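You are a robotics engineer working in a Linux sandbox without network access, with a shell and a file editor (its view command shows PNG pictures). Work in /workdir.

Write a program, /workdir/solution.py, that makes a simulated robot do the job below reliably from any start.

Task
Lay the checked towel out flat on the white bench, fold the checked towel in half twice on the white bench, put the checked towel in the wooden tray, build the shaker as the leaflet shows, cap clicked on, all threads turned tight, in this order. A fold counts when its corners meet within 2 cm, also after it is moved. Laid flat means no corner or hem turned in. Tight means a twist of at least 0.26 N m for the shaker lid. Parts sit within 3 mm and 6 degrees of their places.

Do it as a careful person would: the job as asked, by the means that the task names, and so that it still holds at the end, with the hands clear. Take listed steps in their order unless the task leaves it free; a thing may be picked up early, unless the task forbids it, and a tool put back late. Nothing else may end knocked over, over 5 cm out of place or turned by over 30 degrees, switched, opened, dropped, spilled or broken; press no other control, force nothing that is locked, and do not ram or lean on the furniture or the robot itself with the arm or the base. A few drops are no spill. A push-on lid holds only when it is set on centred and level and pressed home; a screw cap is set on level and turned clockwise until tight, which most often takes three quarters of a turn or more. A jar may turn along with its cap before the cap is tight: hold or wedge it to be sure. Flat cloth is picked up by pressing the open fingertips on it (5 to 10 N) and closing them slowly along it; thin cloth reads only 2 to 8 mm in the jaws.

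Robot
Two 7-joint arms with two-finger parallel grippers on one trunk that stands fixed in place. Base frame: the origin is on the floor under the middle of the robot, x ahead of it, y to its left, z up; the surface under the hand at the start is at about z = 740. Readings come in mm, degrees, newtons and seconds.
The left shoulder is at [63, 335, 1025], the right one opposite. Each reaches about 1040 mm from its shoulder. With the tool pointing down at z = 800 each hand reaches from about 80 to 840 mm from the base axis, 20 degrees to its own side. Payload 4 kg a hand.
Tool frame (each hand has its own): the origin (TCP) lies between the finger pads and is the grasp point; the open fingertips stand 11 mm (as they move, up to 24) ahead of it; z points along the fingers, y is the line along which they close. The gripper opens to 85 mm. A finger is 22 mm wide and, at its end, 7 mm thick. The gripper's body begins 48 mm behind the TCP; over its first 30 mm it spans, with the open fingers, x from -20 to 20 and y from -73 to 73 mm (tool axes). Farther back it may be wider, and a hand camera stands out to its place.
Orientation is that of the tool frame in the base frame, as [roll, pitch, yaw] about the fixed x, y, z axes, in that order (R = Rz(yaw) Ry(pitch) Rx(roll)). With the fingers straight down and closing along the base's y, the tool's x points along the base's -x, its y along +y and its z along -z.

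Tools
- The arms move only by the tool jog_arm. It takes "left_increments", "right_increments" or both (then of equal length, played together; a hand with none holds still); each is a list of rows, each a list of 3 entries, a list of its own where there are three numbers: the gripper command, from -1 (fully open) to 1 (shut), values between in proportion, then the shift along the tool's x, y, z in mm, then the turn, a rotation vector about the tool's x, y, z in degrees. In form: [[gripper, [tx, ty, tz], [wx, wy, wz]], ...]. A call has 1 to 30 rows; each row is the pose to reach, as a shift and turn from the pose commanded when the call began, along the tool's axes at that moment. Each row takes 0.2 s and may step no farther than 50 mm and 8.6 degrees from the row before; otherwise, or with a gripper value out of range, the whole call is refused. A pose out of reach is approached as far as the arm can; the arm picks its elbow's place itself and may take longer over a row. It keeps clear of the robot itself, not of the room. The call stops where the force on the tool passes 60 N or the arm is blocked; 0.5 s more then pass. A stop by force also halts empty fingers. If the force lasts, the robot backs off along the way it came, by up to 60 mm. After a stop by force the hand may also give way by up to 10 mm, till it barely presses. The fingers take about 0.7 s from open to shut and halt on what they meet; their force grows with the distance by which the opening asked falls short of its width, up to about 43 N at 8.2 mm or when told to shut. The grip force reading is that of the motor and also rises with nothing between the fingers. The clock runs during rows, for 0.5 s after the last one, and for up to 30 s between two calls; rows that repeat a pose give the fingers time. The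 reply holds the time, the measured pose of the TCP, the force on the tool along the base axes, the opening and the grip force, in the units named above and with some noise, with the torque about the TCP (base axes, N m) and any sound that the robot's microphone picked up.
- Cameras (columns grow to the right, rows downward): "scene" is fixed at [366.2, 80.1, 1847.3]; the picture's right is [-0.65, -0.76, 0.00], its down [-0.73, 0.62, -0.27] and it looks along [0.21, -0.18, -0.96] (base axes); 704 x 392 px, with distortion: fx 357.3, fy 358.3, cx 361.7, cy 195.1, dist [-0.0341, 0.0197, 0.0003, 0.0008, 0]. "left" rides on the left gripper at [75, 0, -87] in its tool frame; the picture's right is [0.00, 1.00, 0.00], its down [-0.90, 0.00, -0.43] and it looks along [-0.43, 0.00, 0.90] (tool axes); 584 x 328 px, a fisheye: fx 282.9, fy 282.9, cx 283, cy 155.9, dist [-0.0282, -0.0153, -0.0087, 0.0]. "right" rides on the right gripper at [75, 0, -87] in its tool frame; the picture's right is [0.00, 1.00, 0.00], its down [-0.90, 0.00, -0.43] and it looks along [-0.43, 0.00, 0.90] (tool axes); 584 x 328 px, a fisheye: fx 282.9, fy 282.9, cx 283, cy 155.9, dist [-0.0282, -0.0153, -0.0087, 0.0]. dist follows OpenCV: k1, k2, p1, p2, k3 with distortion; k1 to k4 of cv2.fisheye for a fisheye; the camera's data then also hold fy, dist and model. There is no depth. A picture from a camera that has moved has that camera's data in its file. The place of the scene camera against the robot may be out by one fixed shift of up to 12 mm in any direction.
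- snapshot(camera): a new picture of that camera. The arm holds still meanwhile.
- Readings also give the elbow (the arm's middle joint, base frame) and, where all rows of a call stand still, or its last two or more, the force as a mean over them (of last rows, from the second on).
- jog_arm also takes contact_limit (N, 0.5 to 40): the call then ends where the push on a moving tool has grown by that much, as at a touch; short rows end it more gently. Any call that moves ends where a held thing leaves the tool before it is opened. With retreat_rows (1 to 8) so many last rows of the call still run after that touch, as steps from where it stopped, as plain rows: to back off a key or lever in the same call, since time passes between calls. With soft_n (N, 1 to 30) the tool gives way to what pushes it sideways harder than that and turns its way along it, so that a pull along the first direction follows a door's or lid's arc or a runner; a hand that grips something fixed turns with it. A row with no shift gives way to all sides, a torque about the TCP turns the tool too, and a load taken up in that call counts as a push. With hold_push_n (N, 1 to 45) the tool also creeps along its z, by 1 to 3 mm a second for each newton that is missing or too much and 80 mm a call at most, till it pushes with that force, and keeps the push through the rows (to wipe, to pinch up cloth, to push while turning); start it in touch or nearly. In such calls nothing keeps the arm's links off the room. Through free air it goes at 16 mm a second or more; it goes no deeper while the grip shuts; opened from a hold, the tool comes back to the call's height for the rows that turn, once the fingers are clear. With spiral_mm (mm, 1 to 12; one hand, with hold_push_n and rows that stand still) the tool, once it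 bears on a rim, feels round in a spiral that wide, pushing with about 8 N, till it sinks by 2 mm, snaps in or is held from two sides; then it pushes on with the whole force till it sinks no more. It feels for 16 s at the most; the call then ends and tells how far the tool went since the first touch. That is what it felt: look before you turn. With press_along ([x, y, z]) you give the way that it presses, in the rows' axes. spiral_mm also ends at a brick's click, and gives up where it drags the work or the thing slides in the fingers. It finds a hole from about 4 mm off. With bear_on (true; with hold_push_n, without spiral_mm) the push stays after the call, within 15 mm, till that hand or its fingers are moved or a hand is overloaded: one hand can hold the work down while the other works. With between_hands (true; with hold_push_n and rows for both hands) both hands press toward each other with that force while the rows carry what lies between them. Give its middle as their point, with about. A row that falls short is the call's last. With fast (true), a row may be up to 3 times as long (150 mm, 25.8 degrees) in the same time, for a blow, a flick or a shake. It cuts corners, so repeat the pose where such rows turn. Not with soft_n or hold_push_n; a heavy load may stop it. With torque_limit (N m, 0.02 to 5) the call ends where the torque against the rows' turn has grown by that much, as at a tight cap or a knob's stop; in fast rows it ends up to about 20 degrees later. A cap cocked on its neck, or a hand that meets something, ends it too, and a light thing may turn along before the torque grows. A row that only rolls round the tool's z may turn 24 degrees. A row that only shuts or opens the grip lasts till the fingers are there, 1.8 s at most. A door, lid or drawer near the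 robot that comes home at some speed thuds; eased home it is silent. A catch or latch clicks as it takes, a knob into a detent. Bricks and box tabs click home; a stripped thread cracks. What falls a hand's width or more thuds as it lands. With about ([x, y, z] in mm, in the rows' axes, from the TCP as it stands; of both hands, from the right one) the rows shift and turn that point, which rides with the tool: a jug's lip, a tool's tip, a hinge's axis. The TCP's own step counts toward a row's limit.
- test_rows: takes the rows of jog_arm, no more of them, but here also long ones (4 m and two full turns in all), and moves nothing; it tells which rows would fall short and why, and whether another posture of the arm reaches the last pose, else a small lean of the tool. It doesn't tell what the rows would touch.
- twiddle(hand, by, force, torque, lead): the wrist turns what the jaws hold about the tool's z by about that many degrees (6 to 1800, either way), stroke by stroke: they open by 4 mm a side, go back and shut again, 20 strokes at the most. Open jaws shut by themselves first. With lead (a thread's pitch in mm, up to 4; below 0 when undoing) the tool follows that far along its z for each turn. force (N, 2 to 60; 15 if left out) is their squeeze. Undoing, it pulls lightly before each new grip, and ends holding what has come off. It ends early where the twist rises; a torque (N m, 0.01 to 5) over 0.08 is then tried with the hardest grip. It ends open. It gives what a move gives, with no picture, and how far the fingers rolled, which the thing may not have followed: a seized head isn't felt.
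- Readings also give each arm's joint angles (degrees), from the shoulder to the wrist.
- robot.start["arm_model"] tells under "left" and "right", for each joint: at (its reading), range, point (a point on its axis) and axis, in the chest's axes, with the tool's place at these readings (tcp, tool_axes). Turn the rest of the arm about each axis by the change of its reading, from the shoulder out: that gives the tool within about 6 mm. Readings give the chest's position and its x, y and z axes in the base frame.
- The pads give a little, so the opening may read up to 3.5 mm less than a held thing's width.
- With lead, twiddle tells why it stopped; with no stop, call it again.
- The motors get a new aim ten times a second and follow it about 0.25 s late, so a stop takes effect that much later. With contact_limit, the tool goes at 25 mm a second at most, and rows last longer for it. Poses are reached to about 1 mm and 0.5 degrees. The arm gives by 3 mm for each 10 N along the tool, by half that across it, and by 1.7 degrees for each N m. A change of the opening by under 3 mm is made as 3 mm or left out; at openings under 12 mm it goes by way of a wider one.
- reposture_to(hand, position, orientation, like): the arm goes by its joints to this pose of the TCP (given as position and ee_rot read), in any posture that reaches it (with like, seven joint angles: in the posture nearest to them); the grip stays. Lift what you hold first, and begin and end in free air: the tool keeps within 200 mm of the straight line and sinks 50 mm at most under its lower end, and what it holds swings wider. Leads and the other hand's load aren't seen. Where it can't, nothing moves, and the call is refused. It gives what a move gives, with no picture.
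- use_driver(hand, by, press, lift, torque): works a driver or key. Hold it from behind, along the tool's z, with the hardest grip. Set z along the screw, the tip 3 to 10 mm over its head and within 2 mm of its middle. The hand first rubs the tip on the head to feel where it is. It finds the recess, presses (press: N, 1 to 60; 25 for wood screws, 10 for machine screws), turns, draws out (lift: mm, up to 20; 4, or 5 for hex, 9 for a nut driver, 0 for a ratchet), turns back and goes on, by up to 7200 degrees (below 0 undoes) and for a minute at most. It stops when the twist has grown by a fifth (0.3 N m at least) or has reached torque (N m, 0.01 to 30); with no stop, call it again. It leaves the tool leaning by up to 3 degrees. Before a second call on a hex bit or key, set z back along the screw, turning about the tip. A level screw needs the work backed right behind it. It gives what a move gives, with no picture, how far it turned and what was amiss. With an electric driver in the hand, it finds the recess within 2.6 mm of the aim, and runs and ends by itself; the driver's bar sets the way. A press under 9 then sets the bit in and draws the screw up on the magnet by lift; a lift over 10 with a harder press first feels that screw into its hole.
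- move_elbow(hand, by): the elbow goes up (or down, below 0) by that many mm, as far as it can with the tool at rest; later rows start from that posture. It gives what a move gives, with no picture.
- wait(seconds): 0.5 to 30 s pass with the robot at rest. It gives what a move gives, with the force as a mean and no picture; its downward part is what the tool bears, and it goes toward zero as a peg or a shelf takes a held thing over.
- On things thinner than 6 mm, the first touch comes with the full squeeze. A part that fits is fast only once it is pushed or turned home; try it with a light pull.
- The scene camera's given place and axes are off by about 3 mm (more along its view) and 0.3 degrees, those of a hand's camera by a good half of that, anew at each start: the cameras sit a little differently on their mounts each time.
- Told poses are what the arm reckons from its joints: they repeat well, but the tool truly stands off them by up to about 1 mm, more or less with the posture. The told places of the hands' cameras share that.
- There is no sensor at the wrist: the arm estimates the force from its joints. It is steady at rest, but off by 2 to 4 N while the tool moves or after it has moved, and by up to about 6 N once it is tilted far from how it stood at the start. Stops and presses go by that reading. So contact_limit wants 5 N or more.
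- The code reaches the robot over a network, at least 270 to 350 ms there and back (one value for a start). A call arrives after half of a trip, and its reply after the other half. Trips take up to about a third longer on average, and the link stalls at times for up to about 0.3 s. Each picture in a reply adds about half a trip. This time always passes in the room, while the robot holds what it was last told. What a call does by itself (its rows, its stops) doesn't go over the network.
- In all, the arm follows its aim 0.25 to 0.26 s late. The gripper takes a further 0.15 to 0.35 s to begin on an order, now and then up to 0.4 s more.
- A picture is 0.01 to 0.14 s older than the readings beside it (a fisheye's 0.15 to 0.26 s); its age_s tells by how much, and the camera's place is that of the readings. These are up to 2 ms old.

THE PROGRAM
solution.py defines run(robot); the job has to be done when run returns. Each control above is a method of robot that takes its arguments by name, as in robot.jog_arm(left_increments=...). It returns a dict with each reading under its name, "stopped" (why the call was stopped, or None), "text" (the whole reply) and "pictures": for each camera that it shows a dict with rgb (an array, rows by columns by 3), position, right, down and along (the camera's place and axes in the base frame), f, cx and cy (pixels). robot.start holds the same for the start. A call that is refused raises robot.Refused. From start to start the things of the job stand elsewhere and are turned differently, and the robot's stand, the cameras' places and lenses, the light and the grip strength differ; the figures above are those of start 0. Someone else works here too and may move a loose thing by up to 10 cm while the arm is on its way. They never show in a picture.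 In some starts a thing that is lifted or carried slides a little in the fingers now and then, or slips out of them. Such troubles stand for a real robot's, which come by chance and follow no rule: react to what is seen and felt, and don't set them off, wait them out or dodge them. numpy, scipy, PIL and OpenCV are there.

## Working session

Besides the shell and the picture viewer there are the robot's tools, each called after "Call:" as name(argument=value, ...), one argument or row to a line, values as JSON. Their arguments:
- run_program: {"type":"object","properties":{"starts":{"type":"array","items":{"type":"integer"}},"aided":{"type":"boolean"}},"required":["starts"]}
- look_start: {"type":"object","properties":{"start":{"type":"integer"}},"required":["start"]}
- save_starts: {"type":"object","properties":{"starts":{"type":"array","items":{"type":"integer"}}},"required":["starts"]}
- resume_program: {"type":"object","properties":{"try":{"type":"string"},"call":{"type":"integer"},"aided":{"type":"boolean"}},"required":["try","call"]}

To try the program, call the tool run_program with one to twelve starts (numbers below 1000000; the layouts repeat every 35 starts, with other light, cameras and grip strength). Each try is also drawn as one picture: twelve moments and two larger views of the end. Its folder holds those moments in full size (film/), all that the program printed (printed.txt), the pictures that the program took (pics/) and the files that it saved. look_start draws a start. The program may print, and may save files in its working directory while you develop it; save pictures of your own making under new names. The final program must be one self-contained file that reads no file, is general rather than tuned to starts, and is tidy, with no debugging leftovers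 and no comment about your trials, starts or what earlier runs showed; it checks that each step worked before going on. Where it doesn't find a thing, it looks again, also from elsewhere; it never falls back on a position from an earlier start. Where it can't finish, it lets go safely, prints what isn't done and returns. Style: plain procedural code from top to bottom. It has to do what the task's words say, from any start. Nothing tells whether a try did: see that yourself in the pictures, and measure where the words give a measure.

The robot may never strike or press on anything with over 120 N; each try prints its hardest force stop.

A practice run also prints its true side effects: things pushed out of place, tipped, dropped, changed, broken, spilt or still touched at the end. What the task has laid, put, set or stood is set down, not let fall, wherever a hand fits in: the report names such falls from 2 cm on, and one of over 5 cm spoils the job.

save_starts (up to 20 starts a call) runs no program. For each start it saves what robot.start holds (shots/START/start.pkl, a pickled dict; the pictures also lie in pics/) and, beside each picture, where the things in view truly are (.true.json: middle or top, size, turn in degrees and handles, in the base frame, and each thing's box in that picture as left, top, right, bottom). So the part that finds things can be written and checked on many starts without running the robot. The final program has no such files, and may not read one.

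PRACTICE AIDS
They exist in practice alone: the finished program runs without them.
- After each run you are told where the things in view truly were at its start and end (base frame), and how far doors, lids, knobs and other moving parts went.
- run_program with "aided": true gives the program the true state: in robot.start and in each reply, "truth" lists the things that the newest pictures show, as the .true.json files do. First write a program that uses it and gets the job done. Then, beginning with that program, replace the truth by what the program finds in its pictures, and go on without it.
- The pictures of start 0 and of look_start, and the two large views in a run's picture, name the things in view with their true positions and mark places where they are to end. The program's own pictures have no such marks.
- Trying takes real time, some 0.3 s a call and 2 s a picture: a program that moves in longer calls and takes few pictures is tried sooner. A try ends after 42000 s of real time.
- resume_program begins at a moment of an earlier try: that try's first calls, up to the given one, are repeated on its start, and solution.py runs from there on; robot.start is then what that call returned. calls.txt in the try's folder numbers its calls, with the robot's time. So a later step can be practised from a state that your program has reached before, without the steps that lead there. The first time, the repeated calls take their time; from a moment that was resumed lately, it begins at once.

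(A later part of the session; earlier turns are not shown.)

```bash
cd /workdir && cat src/c_towel.py
```

```text
# ---------------------------------------------------------------- holding cloth

def clamp(hands):
    """Shuts the fingers with their full force, which they only reach once they are off the bench."""
    play({hand: [here(hand, 6), here(hand, 6, 3 * UP), here(hand, 0, 3 * UP), here(hand, 0, 3 * UP)] for hand in hands})
    for _ in range(3):
        weak = [hand for hand in hands if now["reply"][hand + "_finger_force"] < 19]
        if weak:
            play({hand: [here(hand, gap(hand) + 4, UP), here(hand, 0, UP), here(hand, 0, UP)] for hand in weak})


def pinch(spots, opening):
    """Presses the open fingertips on the cloth at {hand: (place, yaw)} and closes them along it."""
    aim.update({hand: (yaw, UPRIGHT) for hand, (place, yaw) in spots.items()})
    glide({hand: by_tips(hand, np.r_[place, TOP + 60], yaw, opening=opening) for hand, (place, yaw) in spots.items()})
    for opening in (opening, opening + 6, opening + 12):
        goals = {hand: by_tips(hand, np.r_[place, TOP + 8], yaw, opening=opening) for hand, (place, yaw) in spots.items()}
        play({hand: line(pos(hand), rot(hand), *goal, step=99, count=3) + [goal] * 2 for hand, goal in goals.items()})
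        closing = [opening] * 3 + list(np.linspace(opening, 13, (opening - 8) // 5))
        bear({hand: [here(hand, g, rot(hand)[:, 2] * (tip_reach(opening) - tip_reach(g))) for g in closing] for hand in spots}, 7)
        clamp(list(spots))
        spots = {hand: spots[hand] for hand in spots if gap(hand) < 0.5}
        if not spots:
            return
        play({hand: [here(hand, opening + 6)] * 2 for hand in spots})
    raise Trouble("the fingers did not catch the towel")


def sweep(goals, count, power=1.0, yaws=None, tilt=None):
    """Carries pinched cloth to {hand: fingertips}. With a power over 1 it goes across early and up or down late."""
    paths = {}
    for hand, goal in goals.items():
        start, (yaw0, tilt0) = tip(hand), aim[hand]
        aim[hand] = yaw1, tilt1 = yaws[hand] if yaws else yaw0, tilt0 if tilt is None else tilt
        offset = turn_vector(rot(hand) @ by_tips(hand, start, yaw0, tilt0)[1].T)
        paths[hand] = []
        for s in np.arange(1, count + 1) / count:
            tips = start + (goal - start) * [1 - (1 - s) ** power, 1 - (1 - s) ** power, s]
            r = by_tips(hand, tips, yaw0 + (yaw1 - yaw0) * s, np.multiply(tilt0, 1 - s) + np.multiply(tilt1, s))[1]
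            r = turn(offset * (1 - s)) @ r
            paths[hand].append((tips - 24 * r[:, 2], r, 0))
    play(paths)
    check_held(goals)


def check_held(hands):
    if any(gap(hand) < 0.4 for hand in hands):
        raise Trouble("the towel slipped out of the fingers")


def let_go(hands, opening, rise=80):
    play({hand: [here(hand, opening)] * 3 + line(pos(hand), rot(hand), *here(hand, opening, (UP - rot(hand)[:, 2]) * rise / 2), count=5)
          for hand in hands})


def scoop(hand, place, inward, opening):
    """Takes the cloth by an edge that lies on the bench: one finger holds it down while the other slides in under it."""
    def pose(g, lead=0):
        tilt = np.cross(np.r_[inward, 0], UP) * min(10, math.degrees(math.asin(2 / (g + 7))))
        p, r, _ = by_tips(hand, np.r_[place + inward * (opening - 10 - g / 2), TOP + 9], yaw_across(inward, 0), tilt, g)
        return p, r, max(13, g - lead)
    first = pose(opening)
    move(hand, first[0] + 50 * UP, first[1], opening)
    play({hand: line(pos(hand), rot(hand), *first, count=3) + [first] * 2})
    closing = [pose(g, 5) for g in np.linspace(opening, 13, (opening - 8) // 5)]
    bear({hand: [first] * 3 + closing}, 7, press_along=downward(hand))
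    clamp([hand])
    log("    >> scoop", gap(hand))  #dev
    return 1.2 < gap(hand) < 6


def grip_overhang(hand, place, inward, r, opening, way, bite):
    """Takes a hem that hangs over the bench's edge by its two faces. The lower fingertip follows way: (inward, z)."""
    side = np.sign(r[:2, 1] @ inward)
    drift = (r[:2, 2] - inward * (r[:2, 2] @ inward)) / -r[2, 2]

    def pose(s, z, g=opening):
        return by_finger(np.r_[place + inward * s + drift * (TOP + 8 - z), z], r, g, side)
    entry = pose(*way[0])
    move(hand, pose(way[0][0], TOP + 50)[0], r, opening)
    move(hand, pose(way[0][0], TOP + 8)[0])
    if move(hand, entry[0], step=5, contact_limit=10):
        raise Trouble("there is no room for the fingers beside the bench")
    play({hand: line(pos(hand), rot(hand), *pose(*way[1]), count=3) + [pose(*point) for point in way[2:] + way[-1:]]})
    tw("under", hand)  #dev
    last, z = way[-1]
    closing = [pose(last + (bite - last) * s, z, opening + (13 - opening) * s) for s in (0.2, 0.4, 0.6, 0.8, 1, 1)]
    play({hand: closing + [pose(bite, z, 0)] * 3})
    if now["reply"][hand + "_finger_force"] < 19:
        clamp([hand])
    log("    >> overhang", gap(hand))  #dev
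    check_held([hand])


def slide_off(hand, way):
    """Opens a little, with the lower finger kept still, and draws the fingers out sideways."""
    tips, r = tip(hand), rot(hand)
    return [by_finger(tips + [way * s, 0, 0], r, 13, -1) for s in (0, 0, *range(0, 50, 5))]


def smooth(hand, place, inward):
    """Strokes the top layer out to this place with the shut fingertips, and presses it down there."""
    def pose(s, z):
        tips = np.r_[place + inward * s, z]
        r = rolled(hand, tips, 5)
        return tips - 24 * r[:, 2], r, 0
    stroke = [pose(40, TOP + z) for z in (65, 65, 40, 20)] + [pose(s, TOP + 14) for s in range(40, -1, -8)]
    play({hand: [here(hand, now[hand], 30 * UP)] + stroke})
    bear({hand: [here(hand, 0)] * 4}, 9, press_along=downward(hand))
    play({hand: [here(hand, 0, z * UP) for z in (5, 15, 50)]})


# ---------------------------------------------------------------- the towel

LONG, WIDE = 452.0, 314.0
OVER = 8  #dev
PULLS = (60, 28)  #dev
LEAN = 40  #dev
GRIP_AT = 78  #dev


def look_pose(hand, centre):
    """A pose beside centre from which the hand's camera looks straight down."""
    side = 1 if hand == "left" else -1
    return np.r_[centre + [0, side * 165], TOP + 260], turn([-25 * side, 0, 0]) @ down(-90 * side), 85


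def look_down(centre):
    goals = {hand: look_pose(hand, np.array(centre, float)) for hand in HANDS}
    for hand in reversed(HANDS):
        if np.linalg.norm(turn_vector(goals[hand][1] @ rot(hand).T)) > 50:
            swing(hand, *goals[hand][:2])
    glide(goals)
    return [snap(hand) for hand in HANDS]


def find_scene():
    """Finds the towel, the bench's front edge, the foot of the leaflet and the tray."""
    first = [prepared(now["robot"].start["pictures"][hand], 85) for hand in HANDS]
    if now["reply"]["right_joint angles"][1] < 0 or now["reply"]["right_elbow"][1] < -450:
        call("move_elbow", hand="right", by=120)
    swing("left", [430, 200, 1080], down(-120))
    first.append(snap("left"))
    outline = towel_outline(first, (550, -100), 450)
    centres = [(520, -100), (520, 80), (520, -250)]
    if outline is not None:
        centres.insert(0, outline.mean(0))
    for _ in range(6):
        centre = centres.pop(0)
        mark("start")  #dev
        pics = look_down(centre)
        outline = towel_outline(pics, centre, 330)
        if outline is not None and np.linalg.norm(outline.mean(0) - centre) < 25:
            break
        if outline is not None:
            centres.insert(0, outline.mean(0))
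        if not centres:
            raise Trouble("the towel was not found")
    if outline is None:
        raise Trouble("the towel was not found")
    middle, near = outline.mean(0), outline[:, 0].min()
    edge = front_edge(pics, middle[1], near - 150, near + 25) or front_edge(look_down(centre - [80, 0]), middle[1], near - 220, near + 25)
    if edge is None:
        raise Trouble("the bench's edge was not found")
    scene.update(middle=middle, outline=outline, edge=edge, foot=leaflet_foot(pics, middle[1], edge + 385, edge + 560))
    scene["tray"] = tray_pose(first + pics, middle + [30, 320], edge) or look_at_tray(middle + [30, 320])
    log("    >> scene", middle.round(), round(edge, 1), [round(scene["foot"](middle[1] + y)) for y in (-156, 156)], scene["tray"])  #dev
    return pics


def look_at_tray(guess):
    for shift in ((60, 0), (20, 120), (160, 40), (-40, 0)):
        p = np.r_[guess + shift, TOP + 270]
        swing("left", p, lean("left", p, 0))
        tray = tray_pose([snap("left")], guess, scene["edge"])
        if tray:
            log("    >> tray", tray)  #dev
            return tray
    raise Trouble("the tray was not found")


def tray_rim(near, far):
    """The y of the tray's rightmost point between these distances from the bench's edge."""
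    centre, angle = scene["tray"]
    corners = [centre + (a * heading(angle) + b * heading(angle + 90))[:2] for a, b in ((-145, 110), (-145, -110), (145, -110), (145, 110))]
    rim = np.vstack([np.linspace(a, b, 40) for a, b in zip(corners, corners[1:])])
    return rim[(rim[:, 0] > scene["edge"] + near) & (rim[:, 0] < scene["edge"] + far), 1].min(initial=1000)


def abreast(y, x, z):
    """Both hands side by side about y, as far apart as they hold the towel."""
    half = min(WIDE - 26, np.linalg.norm(tip("left") - tip("right"))) / 2
    return {"left": np.array([x, y + half, z]), "right": np.array([x, y - half, z])}


def pinch_row(cells, row, left, right, opening):
    """Pinches the towel with both hands, at these offsets (away, to the left) from the two outer squares of a row."""
    a, b = check_at(cells, row, 7)[0], check_at(cells, row, 0)[0]
    across = unit(a - b)
    axes = np.array([-left_of(across), across])
    pinch({"left": (a + left @ axes, yaw_across(axes[0], -90)), "right": (b + right @ axes, yaw_across(axes[0], 90))}, opening)


def shake_out(outline):
    """Lifts the crumpled towel by two points on its far side, so that its flaps fall open, and lays it down again."""
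    x, y = outline.mean(0)
    pinch({"left": (np.array([x + 36, outline[:, 1].max() - 39]), -90), "right": (np.array([x + 73, y - 149]), 90)}, 50)
    left, right = y + 131, y - 145
    sweep({"left": np.array([x + 3, left, TOP + 290]), "right": np.array([x + 3, right, TOP + 325])}, 12)
    sweep({"left": np.array([x + 163, left, TOP + 270]), "right": np.array([x + 163, right, TOP + 305])}, 7)
    sweep({"left": np.array([x - 92, left, TOP + 35]), "right": np.array([x - 127, right, TOP + 60])}, 14, 1.35)
    let_go(HANDS, 45)


def untuck(cells):
    """Lifts the far part of the towel and lays it down toward the robot, which draws a hem out from under it."""
    pinch_row(cells, 3, (0, -13), (0, -13), 50)
    x, y, _ = (tip("left") + tip("right")) / 2
    sweep(abreast(y, x + 20, TOP + 200), 10)
    sweep(abreast(y, x + 70, TOP + 185), 4)
    sweep(abreast(y, x - 70, TOP + 20), 12, 1.2)
    let_go(HANDS, 45)


def drape(cells, y):
    """Hangs the towel by its far hem in front of the bench, and draws it up over the edge."""
    edge = scene["edge"]
    far = min(scene["foot"](y - WIDE / 2) + 2, scene["foot"](y + WIDE / 2) + 2, edge + LONG + 13)
    pinch_row(cells, 0, (14, -7), (14, -20), 46)
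    held = abreast(y, 0, 0)
    to = lambda x, z: {hand: held[hand] + [x, 0, z] for hand in HANDS}
    sweep(to(edge - 25, TOP + 445), 22, 0.8, {"left": -90, "right": 90})
    sweep(to(edge - 20, TOP + 260), 6)
    sweep(to(far - 32, TOP + 25), 22)
    sweep(to(far - 32, TOP + 8), 2)
    play({hand: [here(hand, 14, (x, 0, 0)) for x in (0, 0, 5.5, 11, 16.5, 22)]
          + [here(hand, 30, (22 - 17 * s, 0, 70 * s)) for s in (0.25, 0.5, 0.75, 1)] for hand in HANDS})


def row_counts(cells, rows):
    return np.array([sum((row, column) in cells for column in range(8)) for row in range(rows)])


def lay_flat():
    y = min(scene["middle"][1], tray_rim(-50, LONG + 13) - WIDE / 2 - 11)
    centre = np.array([scene["middle"][0], y])
    shake_out(scene["outline"])
    draped = False
    for _ in range(6):
        mark("flat" if draped else "l1")  #dev
        pics = look_down(centre - [0 if draped else 17, 0])
        cells = lattice(pics, TOP + 2.5)
        counts = row_counts(cells, 10)
        log("    >> rows", counts, hem_reach(pics, cells, 0, 1) if cells else "")  #dev
        if counts[:4].sum() < 24:
            outline = towel_outline(pics, centre, 330)
            if outline is None:
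                raise Trouble("the towel was lost from sight")
            shake_out(outline)
            draped = False
        elif (hem_reach(pics, cells, 0, 1) <= 16).sum() >= 4:
            untuck(cells)
            draped = False
        elif draped and counts.min() >= 7 and counts.sum() >= 78:
            scene["cells"] = cells
            return
        else:
            drape(cells, y)
            draped = True
    raise Trouble("the towel would not lie flat")


def fold_across():
    """Lifts the towel by its middle line, so that it hangs doubled, and draws it on to the bench with its hems overhanging."""
    edge = scene["edge"]
    y = min(scene["middle"][1] + 12, tray_rim(-50, 240) - 171, tray_rim(160, 230) - 193)
    pinch_row(scene["cells"], 5, (4, -13), (5, 16), 44)
    span, skew = np.linalg.norm(tip("left") - tip("right")), 10
    left = y + WIDE / 2 - 18
    to = lambda x, z: {"left": np.array([x, left, z]), "right": np.array([x, left - span, z])}
    sweep(to(tip("left")[0], TOP + 250), 10, yaws={"left": -90, "right": 90})
    sweep(to(edge - 40, TOP + 250), 9)
    sweep(to(edge - 20, TOP + 160), 4)
    goals, slant = to(edge + 184, TOP + 12), math.degrees(skew / span)
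    goals["right"][0] += skew
    sweep(goals, 18, yaws={"left": slant - 90, "right": slant + 90}, tilt=(0, 20, 0))
    let_go(HANDS, 30)
    for shift in (165, 130):
        mark("f1")  #dev
        scene["cells"] = lattice(look_down((max(edge + shift, 235 + shift), y)), TOP + 6)
        counts = row_counts(scene["cells"], 8)
        log("    >> rows", counts)  #dev
        if counts[1:5].sum() >= 26 and counts[6:].sum() <= 3:
            return
    raise Trouble("the first fold is not even")


def carry(goals, rolls, count):
    """Carries the flap to {hand: fingertips}, while the hands roll to {hand: roll}."""
    paths = {}
    for hand, goal in goals.items():
        start, roll = tip(hand), now[hand + " roll"]
        offset = turn_vector(rot(hand) @ rolled(hand, start, roll).T)
        paths[hand] = []
        for s in np.arange(1, count + 1) / count:
            tips = start + (goal - start) * s
            r = turn(offset * (1 - s)) @ rolled(hand, tips, roll + (rolls[hand] - roll) * s)
            paths[hand].append((tips - 24 * r[:, 2], r, 0))
        now[hand + " roll"] = rolls[hand]
    play(paths)
    check_held(goals)


def take_left_side(cells):
    """The left hand takes the two overhanging corners, and the right hand the left end of the first fold."""
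    edge, ahead, leftward = scene["edge"], np.array([1.0, 0]), np.array([0, 1.0])
    square, away, across = check_at(cells, 5, 7)
    corner = np.array([edge - 16, (square - 22 * away + 7 * across)[1]])
    above = np.r_[corner + 20, TOP + 120]
    swing("left", above, rolled("left", above, -28))
    way = [(-16, TOP - 39), (12, TOP - 36), (12, TOP - 20), (14, TOP - 5), (19, TOP + 7)]
    grip_overhang("left", corner, -leftward, rolled("left", np.r_[corner, TOP], -28), 70, way, 26)
    tw("c shut", "left")  #dev
    square = check_at(cells, 0, 7)[0]
    above = np.r_[square + [0, -145], TOP + 190]
    swing("right", above, lean("right", above, 0))
    for attempt in range(4):
        above = np.r_[square + [0, -15], TOP + 110]
        move("right", above, lean("right", above, 0), 50)
        seen = end_check(snap("right"), square, ahead, leftward)
        log("    >> rod end moved", None if seen is None else (seen - square).round())  #dev
        if seen is not None and np.linalg.norm(seen - square) < 50:
            square = seen
        if scoop("right", square - 9 * away + (5 + 2 * attempt) * across, -across, 44 + 4 * attempt):
            return
        let_go(["right"], 44, 40)
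    raise Trouble("the fingers did not catch the end of the fold")


def slid_by(pics, corner, along):
    """How far the lower half has slid to the left at its near and its far end, going by its outer squares."""
    dots = np.array([p for pic in pics for p in dark_checks(pic, TOP + 4)]).reshape(-1, 2) - corner
    ahead, off = dots @ along, dots @ left_of(along) - 32
    outer = (off > -24) & (off < 7) & (ahead > 5) & (ahead < 240)
    halves = [off[outer & half] for half in (ahead < 120, ahead >= 120)]
    log("    >> outer", [h.round() for h in halves])  #dev
    return [np.median(half if len(half) else off[outer]) if outer.any() else 0 for half in halves]


def fold_along():
    """Turns the left half over on to the right one like a page, and aims it at where the lower corners are seen."""
    square, away, across = check_at(scene["cells"], 5, 0)
    near = square - 22 * away - 32 * across
    take_left_side(scene["cells"])
    span = np.linalg.norm((tip("right") - tip("left"))[:2]) + 2
    now.update({"left roll": -28, "right roll": 0})

    def flap(x, y, z, far_y, left_roll, right_roll, count):
        far = np.array([x + math.sqrt(span ** 2 - (far_y - y) ** 2), far_y, TOP + z + 3])
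        carry({"left": np.array([x, y, TOP + z]), "right": far}, {"left": left_roll, "right": right_roll}, count)
    x, y = scene["edge"] + 35, tip("left")[1] - 8
    rest = max(min(tray_rim(-50, 240) - 212, scene["middle"][1] - 28), near[1] + 30)
    flap(x, y, 45, (y + tip("right")[1]) / 2, -20, -10, 6)
    flap(x, rest + 255, 76, rest + 252, -10, -5, 8)
    flap(x, rest + 182, 126, rest + 179, 0, 0, 6)
    mark("f2 top")  #dev
    ahead, leftward = np.array([1.0, 0]), np.array([0, 1.0])
    near = end_check(snap("left"), np.array([x - 5, rest + 36]), -ahead, -leftward)
    far = end_check(snap("right"), np.array([x + 200, rest + 20]), ahead, -leftward)
    log("    >> base", near, far)  #dev
    if near is None and far is None:
        raise Trouble("the towel's lower half was not seen")
    near, far = far - [203, -20] if near is None else near, near + [203, -20] if far is None else far
    along = unit(far - near)
    near, far = near - 25 * along - 32 * left_of(along), far + 3 * along - 32 * left_of(along)

    def approach(short, z, roll, count):
        along = unit(far - near)
        x, y = near + 13 * along + (26 - OVER) * left_of(along)
        flap(x, y + short, z, (far + (24 - OVER) * left_of(along))[1] + short, roll, roll * 8 / 7, count)
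    approach(140, 122, 0, 2)
    for short, z, roll, count in ((PULLS[0], 42, 26, 9), (PULLS[1], 22, 31, 4)):
        log("    >> corners", near.round(), far.round())  #dev
        approach(short, z, roll, count)
        mark("f2 pull")  #dev
        slid = slid_by([snap(hand) for hand in HANDS], near, unit(far - near))
        near, far = near + leftward * slid[0], far + leftward * slid[1]
    log("    >> corners", near.round(), far.round())  #dev
    approach(0, 12, 35, 5)
    tw("f2 laid", "left")  #dev
    play({"left": slide_off("left", -1), "right": slide_off("right", 1)})
    tw("f2 open", "left")  #dev
    along = unit(far - near)
    across = left_of(along)
    move("right", pos("right") + [25, 0, 50])
    smooth("left", near + 22 * along + 16 * across, across)
    above = np.r_[max(near[0] + 80, 380), near[1] + 300, TOP + 220]
    move("left", above, lean("left", above, 0), 85)
    smooth("right", far - 25 * along + 14 * across, across)
    scene["packet"] = look_at_packet("right", (near + far) / 2 + across * WIDE / 4, 0, TOP + 9)


def look_at_packet(hand, guess, yaw, z):
    """The middle of the twice-folded towel and the direction of its long side, from the squares of its top layer."""
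    for shift, height in ((-20, 190), (20, 230), (-50, 230)):
        p = np.r_[guess + shift * heading(yaw)[:2], TOP + height]
        move(hand, p, lean(hand, p, yaw), 85)
        mark("packet")  #dev
        cells = lattice([snap(hand)], z)
        if cells:
            rows, columns = np.array(list(cells)).max(0)
            middle, along, across = check_at(cells, rows / 2, 0)
            middle = middle + across * (WIDE / 4 - 5)
            log("    >> packet", rows, columns, len(cells), middle.round(), round(bearing(along)), "off", round((middle - guess) @ across))  #dev
            if 3 <= rows <= 5 and columns <= 4:
                return middle, along
    raise Trouble("the folded towel does not look right")


def put_in_tray():
    """Slides the packet a little over the bench's edge, takes all its layers there, and lays it down in the tray."""
    edge, (middle, along) = scene["edge"], scene["packet"]
    centre, angle = scene["tray"] = look_at_tray(scene["tray"][0])
    x, y = middle + along * LONG / 4
    stop = min(x + 11, edge + 210)
    hem = np.array([stop - 11 - LONG / 2, middle[1] - WIDE / 4 + GRIP_AT])
    slope = LEAN if edge > 300 else 35
    r = turn([0, -slope, 0]) @ down(-90)
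    aside = np.array([x + 32, y - 170, TOP + 220])
    move("right", aside, lean("right", aside, 0), 70)
    swing("left", np.r_[hem + [10, 0], TOP + 130], r)
    push = [(x + 32, z) for z in (90, 60, 25, 8, 2, 2)] + [(s, 2) for s in (*np.linspace(x + 32, stop, 12), stop)]
    play({"right": [by_tips("right", np.array([s, y, TOP + z]), 0, opening=70) for s, z in push]})
    tw("t pushed", "right")  #dev
    way = [(-9, TOP - 33), (19, TOP - 32), (19, TOP - 18), (19, TOP - 5), (22, TOP + 7)]
    grip_overhang("left", hem, np.array([1.0, 0]), r, 78 if slope < 40 else 72, way, 27)
    tw("t pinched", "left")  #dev
    play({"right": [here("right", 70, shift) for shift in ((6, 0, 8), (8, 0, 50), (40, -200, 190))]})
    aim["left"] = (-90, (0, -slope, 0))
    sweep({"left": np.r_[tip("left")[:2] + [170, 0], TOP + 265]}, 14, 0.8, tilt=UPRIGHT)
    along = heading(angle)[:2]
    centre = centre + left_of(along) * (GRIP_AT - WIDE / 4)
    sweep({"left": np.r_[centre + 112 * along, TOP + 265]}, 14, yaws={"left": angle - 90})
    tw("t hang", "left")  #dev
    sweep({"left": np.r_[centre + 112 * along, TOP + 235]}, 3)
    sweep({"left": np.r_[centre - 86 * along, TOP + 15]}, 18, 1.3, tilt=np.r_[left_of(along), 0] * -30)
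    tw("t laid", "left")  #dev
    tips, r = tip("left"), rot("left")
    side = np.sign(r[:2, 1] @ along)
    retreat = [(6, 0, 13), (6, 0, 13), (10, 0, 20), (10, 0, 26), (10, 0, 26)] + [(10 + 4 * k, 7 * k, 26) for k in range(1, 9)]
    play({"left": [by_finger(tips + np.r_[-along * back, z], r, opening, side) for back, z, opening in retreat]})
    middle, along = look_at_packet("left", scene["tray"][0], -90, TOP + 14)
    if np.linalg.norm(middle - scene["tray"][0]) > 45:
        raise Trouble("the towel does not lie well inside the tray")
```

```bash
cd /workdir && cat src/d_shaker.py
```

```text
# ---------------------------------------------------------------- the shaker's parts

# Width in the jaws, opening to come down with, radius; over the part's foot: where the fingertips meet something, where they hold.
PARTS = {"strainer": (9.3, 24, 27, 22, 24), "ball": (39, 60, 21, 0, 5), "ring": (60, 80, 32, 0, 1.5),
         "lid": (60.5, 80, 32, 0, 5), "cap": (26.7, 48, 15, 0, 6)}
# Height of a part's foot over the bench when it has been set on, and how much more means that it stands on a rim.
SEATS = {"strainer": (129, 8), "ring": (124.5, 8), "lid": (143, 3.5), "cap": (157.5, 7)}
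# Where the right hand looks over the parts: ahead of the bench's edge, to the left of the towel's middle, pitch.
LOOKOUTS = ((160, -223, 0), (290, -263, -20), (130, -70, 0), (320, -90, -10), (90, -330, 0))

loose = {}  # the parts still to be put in, and where they were last seen


def open_bench(name):
    """A test for the points where this part may lie."""
    taken = [(loose["strainer"], 35)] if name == "ball" and loose.get("strainer") is not None else []
    if scene.get("held"):
        taken += [(scene["work"] + [0, y], radius) for y, radius in ((0, 45), (70, 80), (150, 90))]
    taken += [(p, 22) for p in scene["outline"][::60]]
    rim = tray_rim(-50, 600)

    def test(points):
        x, y = points[..., 0], points[..., 1]
        far = np.maximum(scene["foot"](y) + 10, scene["edge"] + 410) if name in PARTS else scene["edge"] + 450
        good = (x > scene["edge"] - 5) & (x < far) & (y < rim - 10)
        for (a, b), radius in taken:
            good &= (x - a) ** 2 + (y - b) ** 2 > radius ** 2
        return good
    return test


def note_parts(pics):
    centre = np.array([scene["edge"] + 215, scene["middle"][1] - 170])
    for name in loose:
        test = open_bench(name)
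        place, score = max((spot(pic, name, centre, 330, allowed=test) for pic in pics), key=lambda found: found[1])
        loose[name] = place if score >= 1 else None
        log("    >> seen", name, place.round(), round(float(score), 1))  #dev
    if not scene.get("held"):
        scene["bottle"] = bottle_pose(pics, centre, 330, open_bench("bottle"))
        log("    >> seen bottle", scene["bottle"])  #dev


def fly(p, yaw=0, tilt=UPRIGHT):
    """Takes the empty right hand to a place, over the top of everything."""
    r = lean("right", p, yaw, tilt)
    if np.linalg.norm((p - pos("right"))[:2]) > 130 or np.linalg.norm(turn_vector(r @ rot("right").T)) > 25:
        if pos("right")[2] < TOP + 215:
            move("right", np.r_[pos("right")[:2], TOP + 230])
        above = np.r_[p[:2], max(p[2], TOP + 230)]
        swing("right", above, lean("right", above, yaw, tilt))
    move("right", p, r, 85)


def survey(wanted=None):
    """Looks over the parts from two places, and from more as long as the wanted one is not seen."""
    pics = []
    for x, y, pitch in LOOKOUTS:
        fly(np.array([scene["edge"] + x, scene["middle"][1] + y, TOP + 270]), 0, (0, pitch, 0))
        mark("survey")  #dev
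        pics.append(snap("right"))
        if len(pics) >= 2:
            note_parts(pics)
            if wanted is None or dict(loose, bottle=scene["bottle"])[wanted] is not None:
                return pics
    raise Trouble(f"the {wanted} was not found")


def locate(name):
    """Looks at a part from right above it, and gives that picture."""
    for _ in range(6):
        if loose[name] is None:
            survey(name)
        guess = loose[name]
        fly(np.r_[guess, TOP + 190])
        mark("close " + name)  #dev
        pic = snap("right")
        place, score = spot(pic, name, guess, 110, allowed=open_bench(name))
        log("    >> close", name, (place - scene["bias"]).round(1), round(float(score), 1))  #dev
        loose[name] = place - scene["bias"] if score >= 1 else None
        if score >= 1 and np.linalg.norm(place - guess) < 25:
            return pic
    raise Trouble(f"the {name} was not found")


def obstacles(but):
    """What stands about on the bench, as (place, radius, top)."""
    things = [(place, PARTS[name][2] + 22 * (name == "ring"), TOP + 48) for name, place in loose.items() if place is not None and name != but]
    if scene["bottle"] and but != "bottle":
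        middle, tilt, _ = scene["bottle"]
        things.append((middle[:2], 34 if tilt < 20 else 80, TOP + 174))
    return things


def lowest(place, r, drop, things):
    """The lowest height at which the right hand, with a load that reaches down by drop, clears everything here."""
    outline = ((place, 48, -drop), (place, 78, 30), (place + 75 * r[:2, 0], 38, 55))
    return max([TOP + 20 + drop] + [top + 10 - under for centre, radius, top in things for p, reach, under in outline
                                    if np.linalg.norm(p - centre) < radius + reach])


def free_yaw(centre, opening, things):
    """The least turn of the hand at which its fingers, and beside the bottle its body, have room."""
    def room(yaw):
        ahead, across = heading(yaw)[:2], heading(yaw + 90)[:2]
        fingers = [(centre + side * across * (opening / 2 + s), 12) for side in (1, -1) for s in (0, 12)]
        body = [(centre + side * across * 55, 22) for side in (1, -1)] + [(centre + 75 * ahead, 35)]
        return min([6] + [np.linalg.norm(p - place) - radius - reach for place, radius, top in things
                          for p, reach in fingers + body * (top > TOP + 60)])
    return max(range(-90, 91, 10), key=lambda yaw: room(yaw) - abs(yaw) / 30)


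def grasp(name):
    """Feels for the surface beside a part and takes the part. Gives the TCP's place as seen from the middle of its foot."""
    width, opening, _, met, held = PARTS[name]
    for _ in range(5):
        pic, centre, things = locate(name), loose[name], obstacles(name)
        loop = [(centre + 44 * heading(loop_heading(pic, centre, TOP + 12))[:2], 24, TOP)] if name == "ring" else []
        yaw = free_yaw(centre, opening, things + loop)
        r = lean("right", np.r_[centre, TOP + 70], yaw)
        place, reach = centre - 10 * r[:2, 2], tip_reach(opening)
        if abs(yaw) > 25:
            swing("right", np.r_[place, TOP + 200], r)
        move("right", np.r_[place, max(TOP + 58 + reach, lowest(place, r, reach, things))], r, opening)
        touched = sink("right", TOP - 7 + met + reach)
        level = pos("right")[2] - reach - met
        log("    >> touch", name, yaw, touched, round(level, 1))  #dev
        if touched and level < TOP + 13:
            play({"right": [(np.r_[place, level + held + tip_reach(width)], r, opening)] * 2})
            jaws("right", 0)
            log("    >> got", name, gap("right"))  #dev
            if holds(name):
                return pos("right") - np.r_[centre, level]
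            jaws("right", opening)
        move("right", np.r_[place, TOP + 190])
    raise Trouble(f"the {name} could not be picked up")


def holds(name):
    width, slack = (60, 6) if name == "bottle" else (PARTS[name][0], 9 if name == "ball" else 4.5)
    return abs(gap("right") - width) < slack


def bring(name, grip, place):
    """Carries a part low over the bench to above this place. Tells whether it is still in the fingers."""
    start, r, things = pos("right")[:2], rot("right"), obstacles(name)
    stops = np.linspace(start, place + grip[:2], 2 + int(np.linalg.norm(place + grip[:2] - start) / 28))
    heights = [lowest(p, r, grip[2], things) for p in stops]
    way = [np.r_[p, max(heights[max(k - 1, 0):k + 2])] for k, p in enumerate(stops)] + [np.r_[stops[-1], heights[-1]]] * 2
    way[0][2] = max(way[0][2], pos("right")[2])
    play({"right": [(p, r, 0) for p in way]})
    if holds(name):
        return True
    log("    >> SLIPPED", name)  #dev
    if name in loose:
        loose[name] = pos("right")[:2]
    rise()
    return False


def rise(z=TOP + 230):
    move("right", np.r_[pos("right")[:2], max(z, pos("right")[2])], step=30)


def set_down(name, grip, place):
    if bring(name, grip, place):
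        sink("right", TOP - 8 + grip[2])
        jaws("right", PARTS[name][1])
        loose[name] = place
        rise(TOP + 190)


def free_place(pics, near):
    """An even, empty place among the parts."""
    points = grid((scene["edge"] + 200, scene["middle"][1] - 265), 190, TOP + 4, 2.0)
    steps = [np.hypot(*np.gradient(cv2.GaussianBlur(np.log(sample(pic, points).mean(-1) + 0.1), (7, 7), 0))) for pic in pics]
    seen = np.isfinite(steps)
    even = seen.any(0) & (np.where(seen, steps, 0).sum(0) < 0.05 * seen.sum(0))
    room = np.minimum(2 * cv2.distanceTransform(np.uint8(even), cv2.DIST_L2, 3), 30)
    for place, radius, _ in obstacles(None):
        room += np.minimum(np.linalg.norm(points[..., :2] - place, axis=-1) - radius - 50, 0)
    inside = (abs(points[..., 0] - points[..., 0].mean()) < 165) & (abs(points[..., 1] - points[..., 1].mean()) < 60)
    score = np.where(inside, room - np.linalg.norm(points[..., :2] - near, axis=-1) / 60, -999)
    return points[np.unravel_index(score.argmax(), score.shape)][:2]


def make_room(pics):
    """Moves the parts that lie where the towel is to be spread. Tells whether the hand went over to them."""
    def in_the_way():
        return [name for name, place in loose.items() if place is not None and place[1] > scene["middle"][1] - WIDE / 2 - 28]
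    note_parts(pics)
    if not in_the_way():
        return False
    move("left", pos("left") + [0, 100, 0])
    pics = survey()
    for _ in range(4):
        for name in in_the_way():
            place = free_place(pics, loose[name])
            log("    >> clear", name, place)  #dev
            set_down(name, grasp(name), place)
    rise()
    return True


# ---------------------------------------------------------------- the bottle

def locate_bottle():
    for _ in range(6):
        if scene["bottle"] is None:
            survey("bottle")
        guess = scene["bottle"][0][:2]
        fly(np.r_[guess, TOP + 250])
        mark("close bottle")  #dev
        scene["bottle"] = bottle_pose([snap("right")], guess, 180, open_bench("bottle"))
        log("    >> close bottle", scene["bottle"])  #dev
        if scene["bottle"] and np.linalg.norm(scene["bottle"][0][:2] - guess) < 30:
            return scene["bottle"]
    raise Trouble("the bottle was not found")


def raise_bottle(middle, tilt, az):
    """Stands a toppled bottle up. Where the hand can't get at it for that, it lays it nearer, with its mouth ahead."""
    p, yaw = middle + 12 * bottle_axis(tilt, az), float(np.clip(az, -160, 170))
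    for pitch in np.arange(tilt - (58 if abs(az) < 60 else 90), -41, -1):
        r = turn(UP * yaw) @ turn([0, pitch, 0]) @ down(0)
        if wrist_span("right", p, r) < 716:
            break
    slant, (x, y) = tilt - pitch, scene["work"]
    swing("right", p - 70 * r[:, 2] + 70 * UP, r)
    move("right", p - 70 * r[:, 2], r, 85)
    move("right", p - 2 * r[:, 2], step=15, contact_limit=12)
    jaws("right", 0)
    if slant < 76:
        place, height, r = np.array([max(x + 60, 560), y]), 87, turn(UP * -10) @ turn([0, -slant, 0]) @ down(0)
    else:
        place, height, r = np.array([min(x, 520), y - 20]), 31, turn([0, 90 - slant, 0]) @ down(0)
    log("    >> raise", slant, pitch, yaw, gap("right"))  #dev
    if holds("bottle"):
        move("right", p + [-25, 0, 90], step=20)
    if holds("bottle") and abs(yaw) > 60:
        swing("right", np.r_[place, TOP + 150], r)
    if holds("bottle"):
        move("right", np.r_[place, TOP + 150], r, step=30)
    if holds("bottle"):
        move("right", np.r_[place, TOP + height + 16], step=20)
        sink("right", TOP + height - 12)
    scene["bottle"] = (pos("right"), 0, 0)
    jaws("right", 85)
    move("right", pos("right") - 60 * rot("right")[:, 2] + 10 * UP, step=20)
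    rise(TOP + 260)


def shift_bottle(centre):
    """Carries the standing bottle to the work place. Tells whether it got there."""
    r = lean("right", np.r_[centre, TOP + 185], 0)
    move("right", np.r_[centre, TOP + 185], r)
    if not move("right", np.r_[centre, TOP + 118], step=15, contact_limit=10):
        jaws("right", 0)
    there = holds("bottle") and bring("bottle", np.array([0, 0, 118]), scene["work"]) and sink("right", TOP + 100)
    scene["bottle"] = (pos("right"), 0, 0)
    jaws("right", 85)
    rise(TOP + 250)
    return there


def hold_bottle():
    """The left hand takes the bottle from the side. Tells whether it has it."""
    r = turn(heading(-175) * 60) @ down(95)
    p = np.r_[scene["work"] - 6 * heading(-85)[:2], TOP + 63]
    swing("left", np.r_[scene["work"] + [0, 190], TOP + 190], r)
    move("left", p - 80 * r[:, 2], r, 85)
    move("left", p, step=15)
    jaws("left", 0)
    scene["held"] = abs(gap("left") - 59) < 6
    if not scene["held"]:
        release_bottle()
    return scene["held"]


def release_bottle():
    jaws("left", 85)
    move("left", pos("left") - 110 * rot("left")[:, 2])
    move("left", pos("left") + [0, 90, 70])


def stand_bottle():
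    scene.update(outline=np.empty((0, 2)), bottle=None)
    scene["work"] = np.array([min(scene["edge"] + 250, 580), min(scene["middle"][1] - 3, tray_rim(100, 400) - 170)])
    placed = False
    for _ in range(10):
        middle, tilt, az = locate_bottle()
        if tilt > 20:
            raise_bottle(middle, tilt, az)
            placed = False
        elif not placed or np.linalg.norm(middle[:2] - scene["work"]) > 10:
            placed = shift_bottle(middle[:2])
        elif hold_bottle():
            scene["bottle"] = (np.r_[scene["work"], TOP + 75], 0, 0)
            return
    raise Trouble("the bottle could not be stood up and held")


# ---------------------------------------------------------------- building the shaker

def side_place():
    """A clear place beside the bottle."""
    x, y = scene["work"] + [110, -95]
    return np.array([min(x, scene["foot"](y) - 65), y])


def seat(name, grip):
    """Lowers the held part on to the bottle, feeling round for its place if it bears on a rim. Tells whether it went in."""
    height, slack = SEATS[name]
    for spiral in (5, 8, 0):
        sink("right", TOP + height + grip[2] - 6)
        log("    >> seat", name, round(pos("right")[2] - grip[2], 1), (pos("right") - grip)[:2] - scene["work"])  #dev
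        tw("seat " + name, "right")  #dev
        if pos("right")[2] - grip[2] < TOP + height + slack:
            return holds(name)
        if spiral and holds(name):
            bear({"right": [here("right", 0)] * 3}, 10, spiral_mm=spiral, press_along=downward("right"))
    return False


def fit(name, finish):
    """Fetches a part, brings it over the bottle and finishes it there. The lid and the cap are first set level on the bench."""
    for _ in range(5):
        grip = grasp(name)
        if name in ("lid", "cap") and np.linalg.norm(loose[name] - side_place()) > 20:
            set_down(name, grip, side_place())
        elif bring(name, grip, scene["work"]):
            if finish(name, grip):
                del loose[name]
                rise()
                return
            rise(TOP + 190 + grip[2])
            set_down(name, grip, side_place())
    raise Trouble(f"the {name} could not be put on")


def drop_in(name, grip):
    if sink("right", TOP + 147 + grip[2], 8):
        return False
    jaws("right", 52)
    return True


def set_on(name, grip):
    if not seat(name, grip):
        return False
    jaws("right", PARTS[name][1] - 8)
    return True


def twist(by, **options):
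    """Turns the lid stroke by stroke. Gives how far the fingers rolled, and whether the twist rose."""
    stopped = call("twiddle", hand="right", by=by, force=20, lead=math.copysign(3.5, by), **options)
    now["right"] = gap("right")
    return abs(float(re.search(r"fingers rolled: (\S+)", now["reply"]["text"])[1])), "torque" in stopped


def screw_on(name, grip):
    if not seat(name, grip):
        return False
    total, tight = 0, False
    while not tight and total < 2000:
        rolled_by, tight = twist(1080, torque=0.42)
        total += max(rolled_by, 1 if tight else 300)
    tw("screwed", "right")  #dev
    if tight and total > 250:
        jaws("right", 76)
        return True
    twist(-total - 180 if tight else -180)
    jaws("right", 0)
    return False


def click_on(name, grip):
    now["heard"] = ""
    clicked = lambda: bool(re.search("snap|click", now["heard"]))
    if not seat(name, grip):
        return False
    bear({"right": [here("right", 0)] * 10}, 45, press_along=downward("right"))
    tw("pressed", "right")  #dev
    jaws("right", 40)
    for _ in range(3):
        if not clicked():
            move("right", np.r_[pos("right")[:2], TOP + 215], step=15)
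            jaws("right", 0)
            sink("right", TOP + 192)
            bear({"right": [here("right", 0)] * 10}, 45, press_along=downward("right"))
            tw("pressed again", "right")  #dev
    if not clicked():
        raise Trouble("the cap was not heard to click")
    return True


def true_up_camera():
    """The strainer in the bottle's mouth is at a known place: where the camera sees it tells the camera's own error."""
    fly(np.r_[scene["work"], TOP + 300])
    mark("bias")  #dev
    place, score = spot(snap("right"), "strainer", scene["work"], 15, TOP + SEATS["strainer"][0])
    log("    >> bias", (place - scene["work"]).round(1), round(float(score), 1))  #dev
    if score >= 1 and np.linalg.norm(place - scene["work"]) < 6:
        scene["bias"] = place - scene["work"]


def build_shaker():
    stand_bottle()
    fit("ball", drop_in)
    fit("strainer", set_on)
    true_up_camera()
    fit("ring", set_on)
    fit("lid", screw_on)
    fit("cap", click_on)
    release_bottle()
    tw("end", "right")  #dev


# ---------------------------------------------------------------- the job

def spread_towel():
    if make_room(find_scene()):
        outline = towel_outline(look_down(scene["middle"]), scene["middle"], 330)
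        scene["outline"] = scene["outline"] if outline is None else outline
    lay_flat()


def let_go_safely():
    """Lowers what the hands hold till it is borne, opens them and draws them back."""
    for hand in reversed(HANDS):
        try:
            if now[hand] == 0 and gap(hand) > 0.4 and not (hand == "left" and scene.get("held")):
                move(hand, pos(hand) - UP * max(0, tip(hand)[2] - TOP - 15), step=5, contact_limit=8)
            jaws(hand, min(85, gap(hand) + 25))
            move(hand, pos(hand) - 70 * rot(hand)[:, 2] + 30 * UP, step=20)
        except (Trouble, now["robot"].Refused):
            print(f"The {hand} hand could not be drawn back.")


def run(robot):
    for memory in (now, aim, scene, loose):
        memory.clear()
    now.update(robot=robot, reply=robot.start, heard="", left=85, right=85)
    scene.update(bias=np.zeros(2))
    loose.update(dict.fromkeys(PARTS))
    steps = [("laying the towel flat", spread_towel), ("the first fold", fold_across), ("the second fold", fold_along),
             ("putting the towel in the tray", put_in_tray), ("building the shaker", build_shaker)]
    return dev_run(steps)  #dev
    for k, (_, step) in enumerate(steps):
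        try:
            step()
        except (Trouble, robot.Refused) as trouble:
            let_go_safely()
            print(f"Stopped: {trouble}. Not done: {', '.join(name for name, _ in steps[k:])}.")
            return
    print("The towel lies folded in the tray and the shaker is built.")
```

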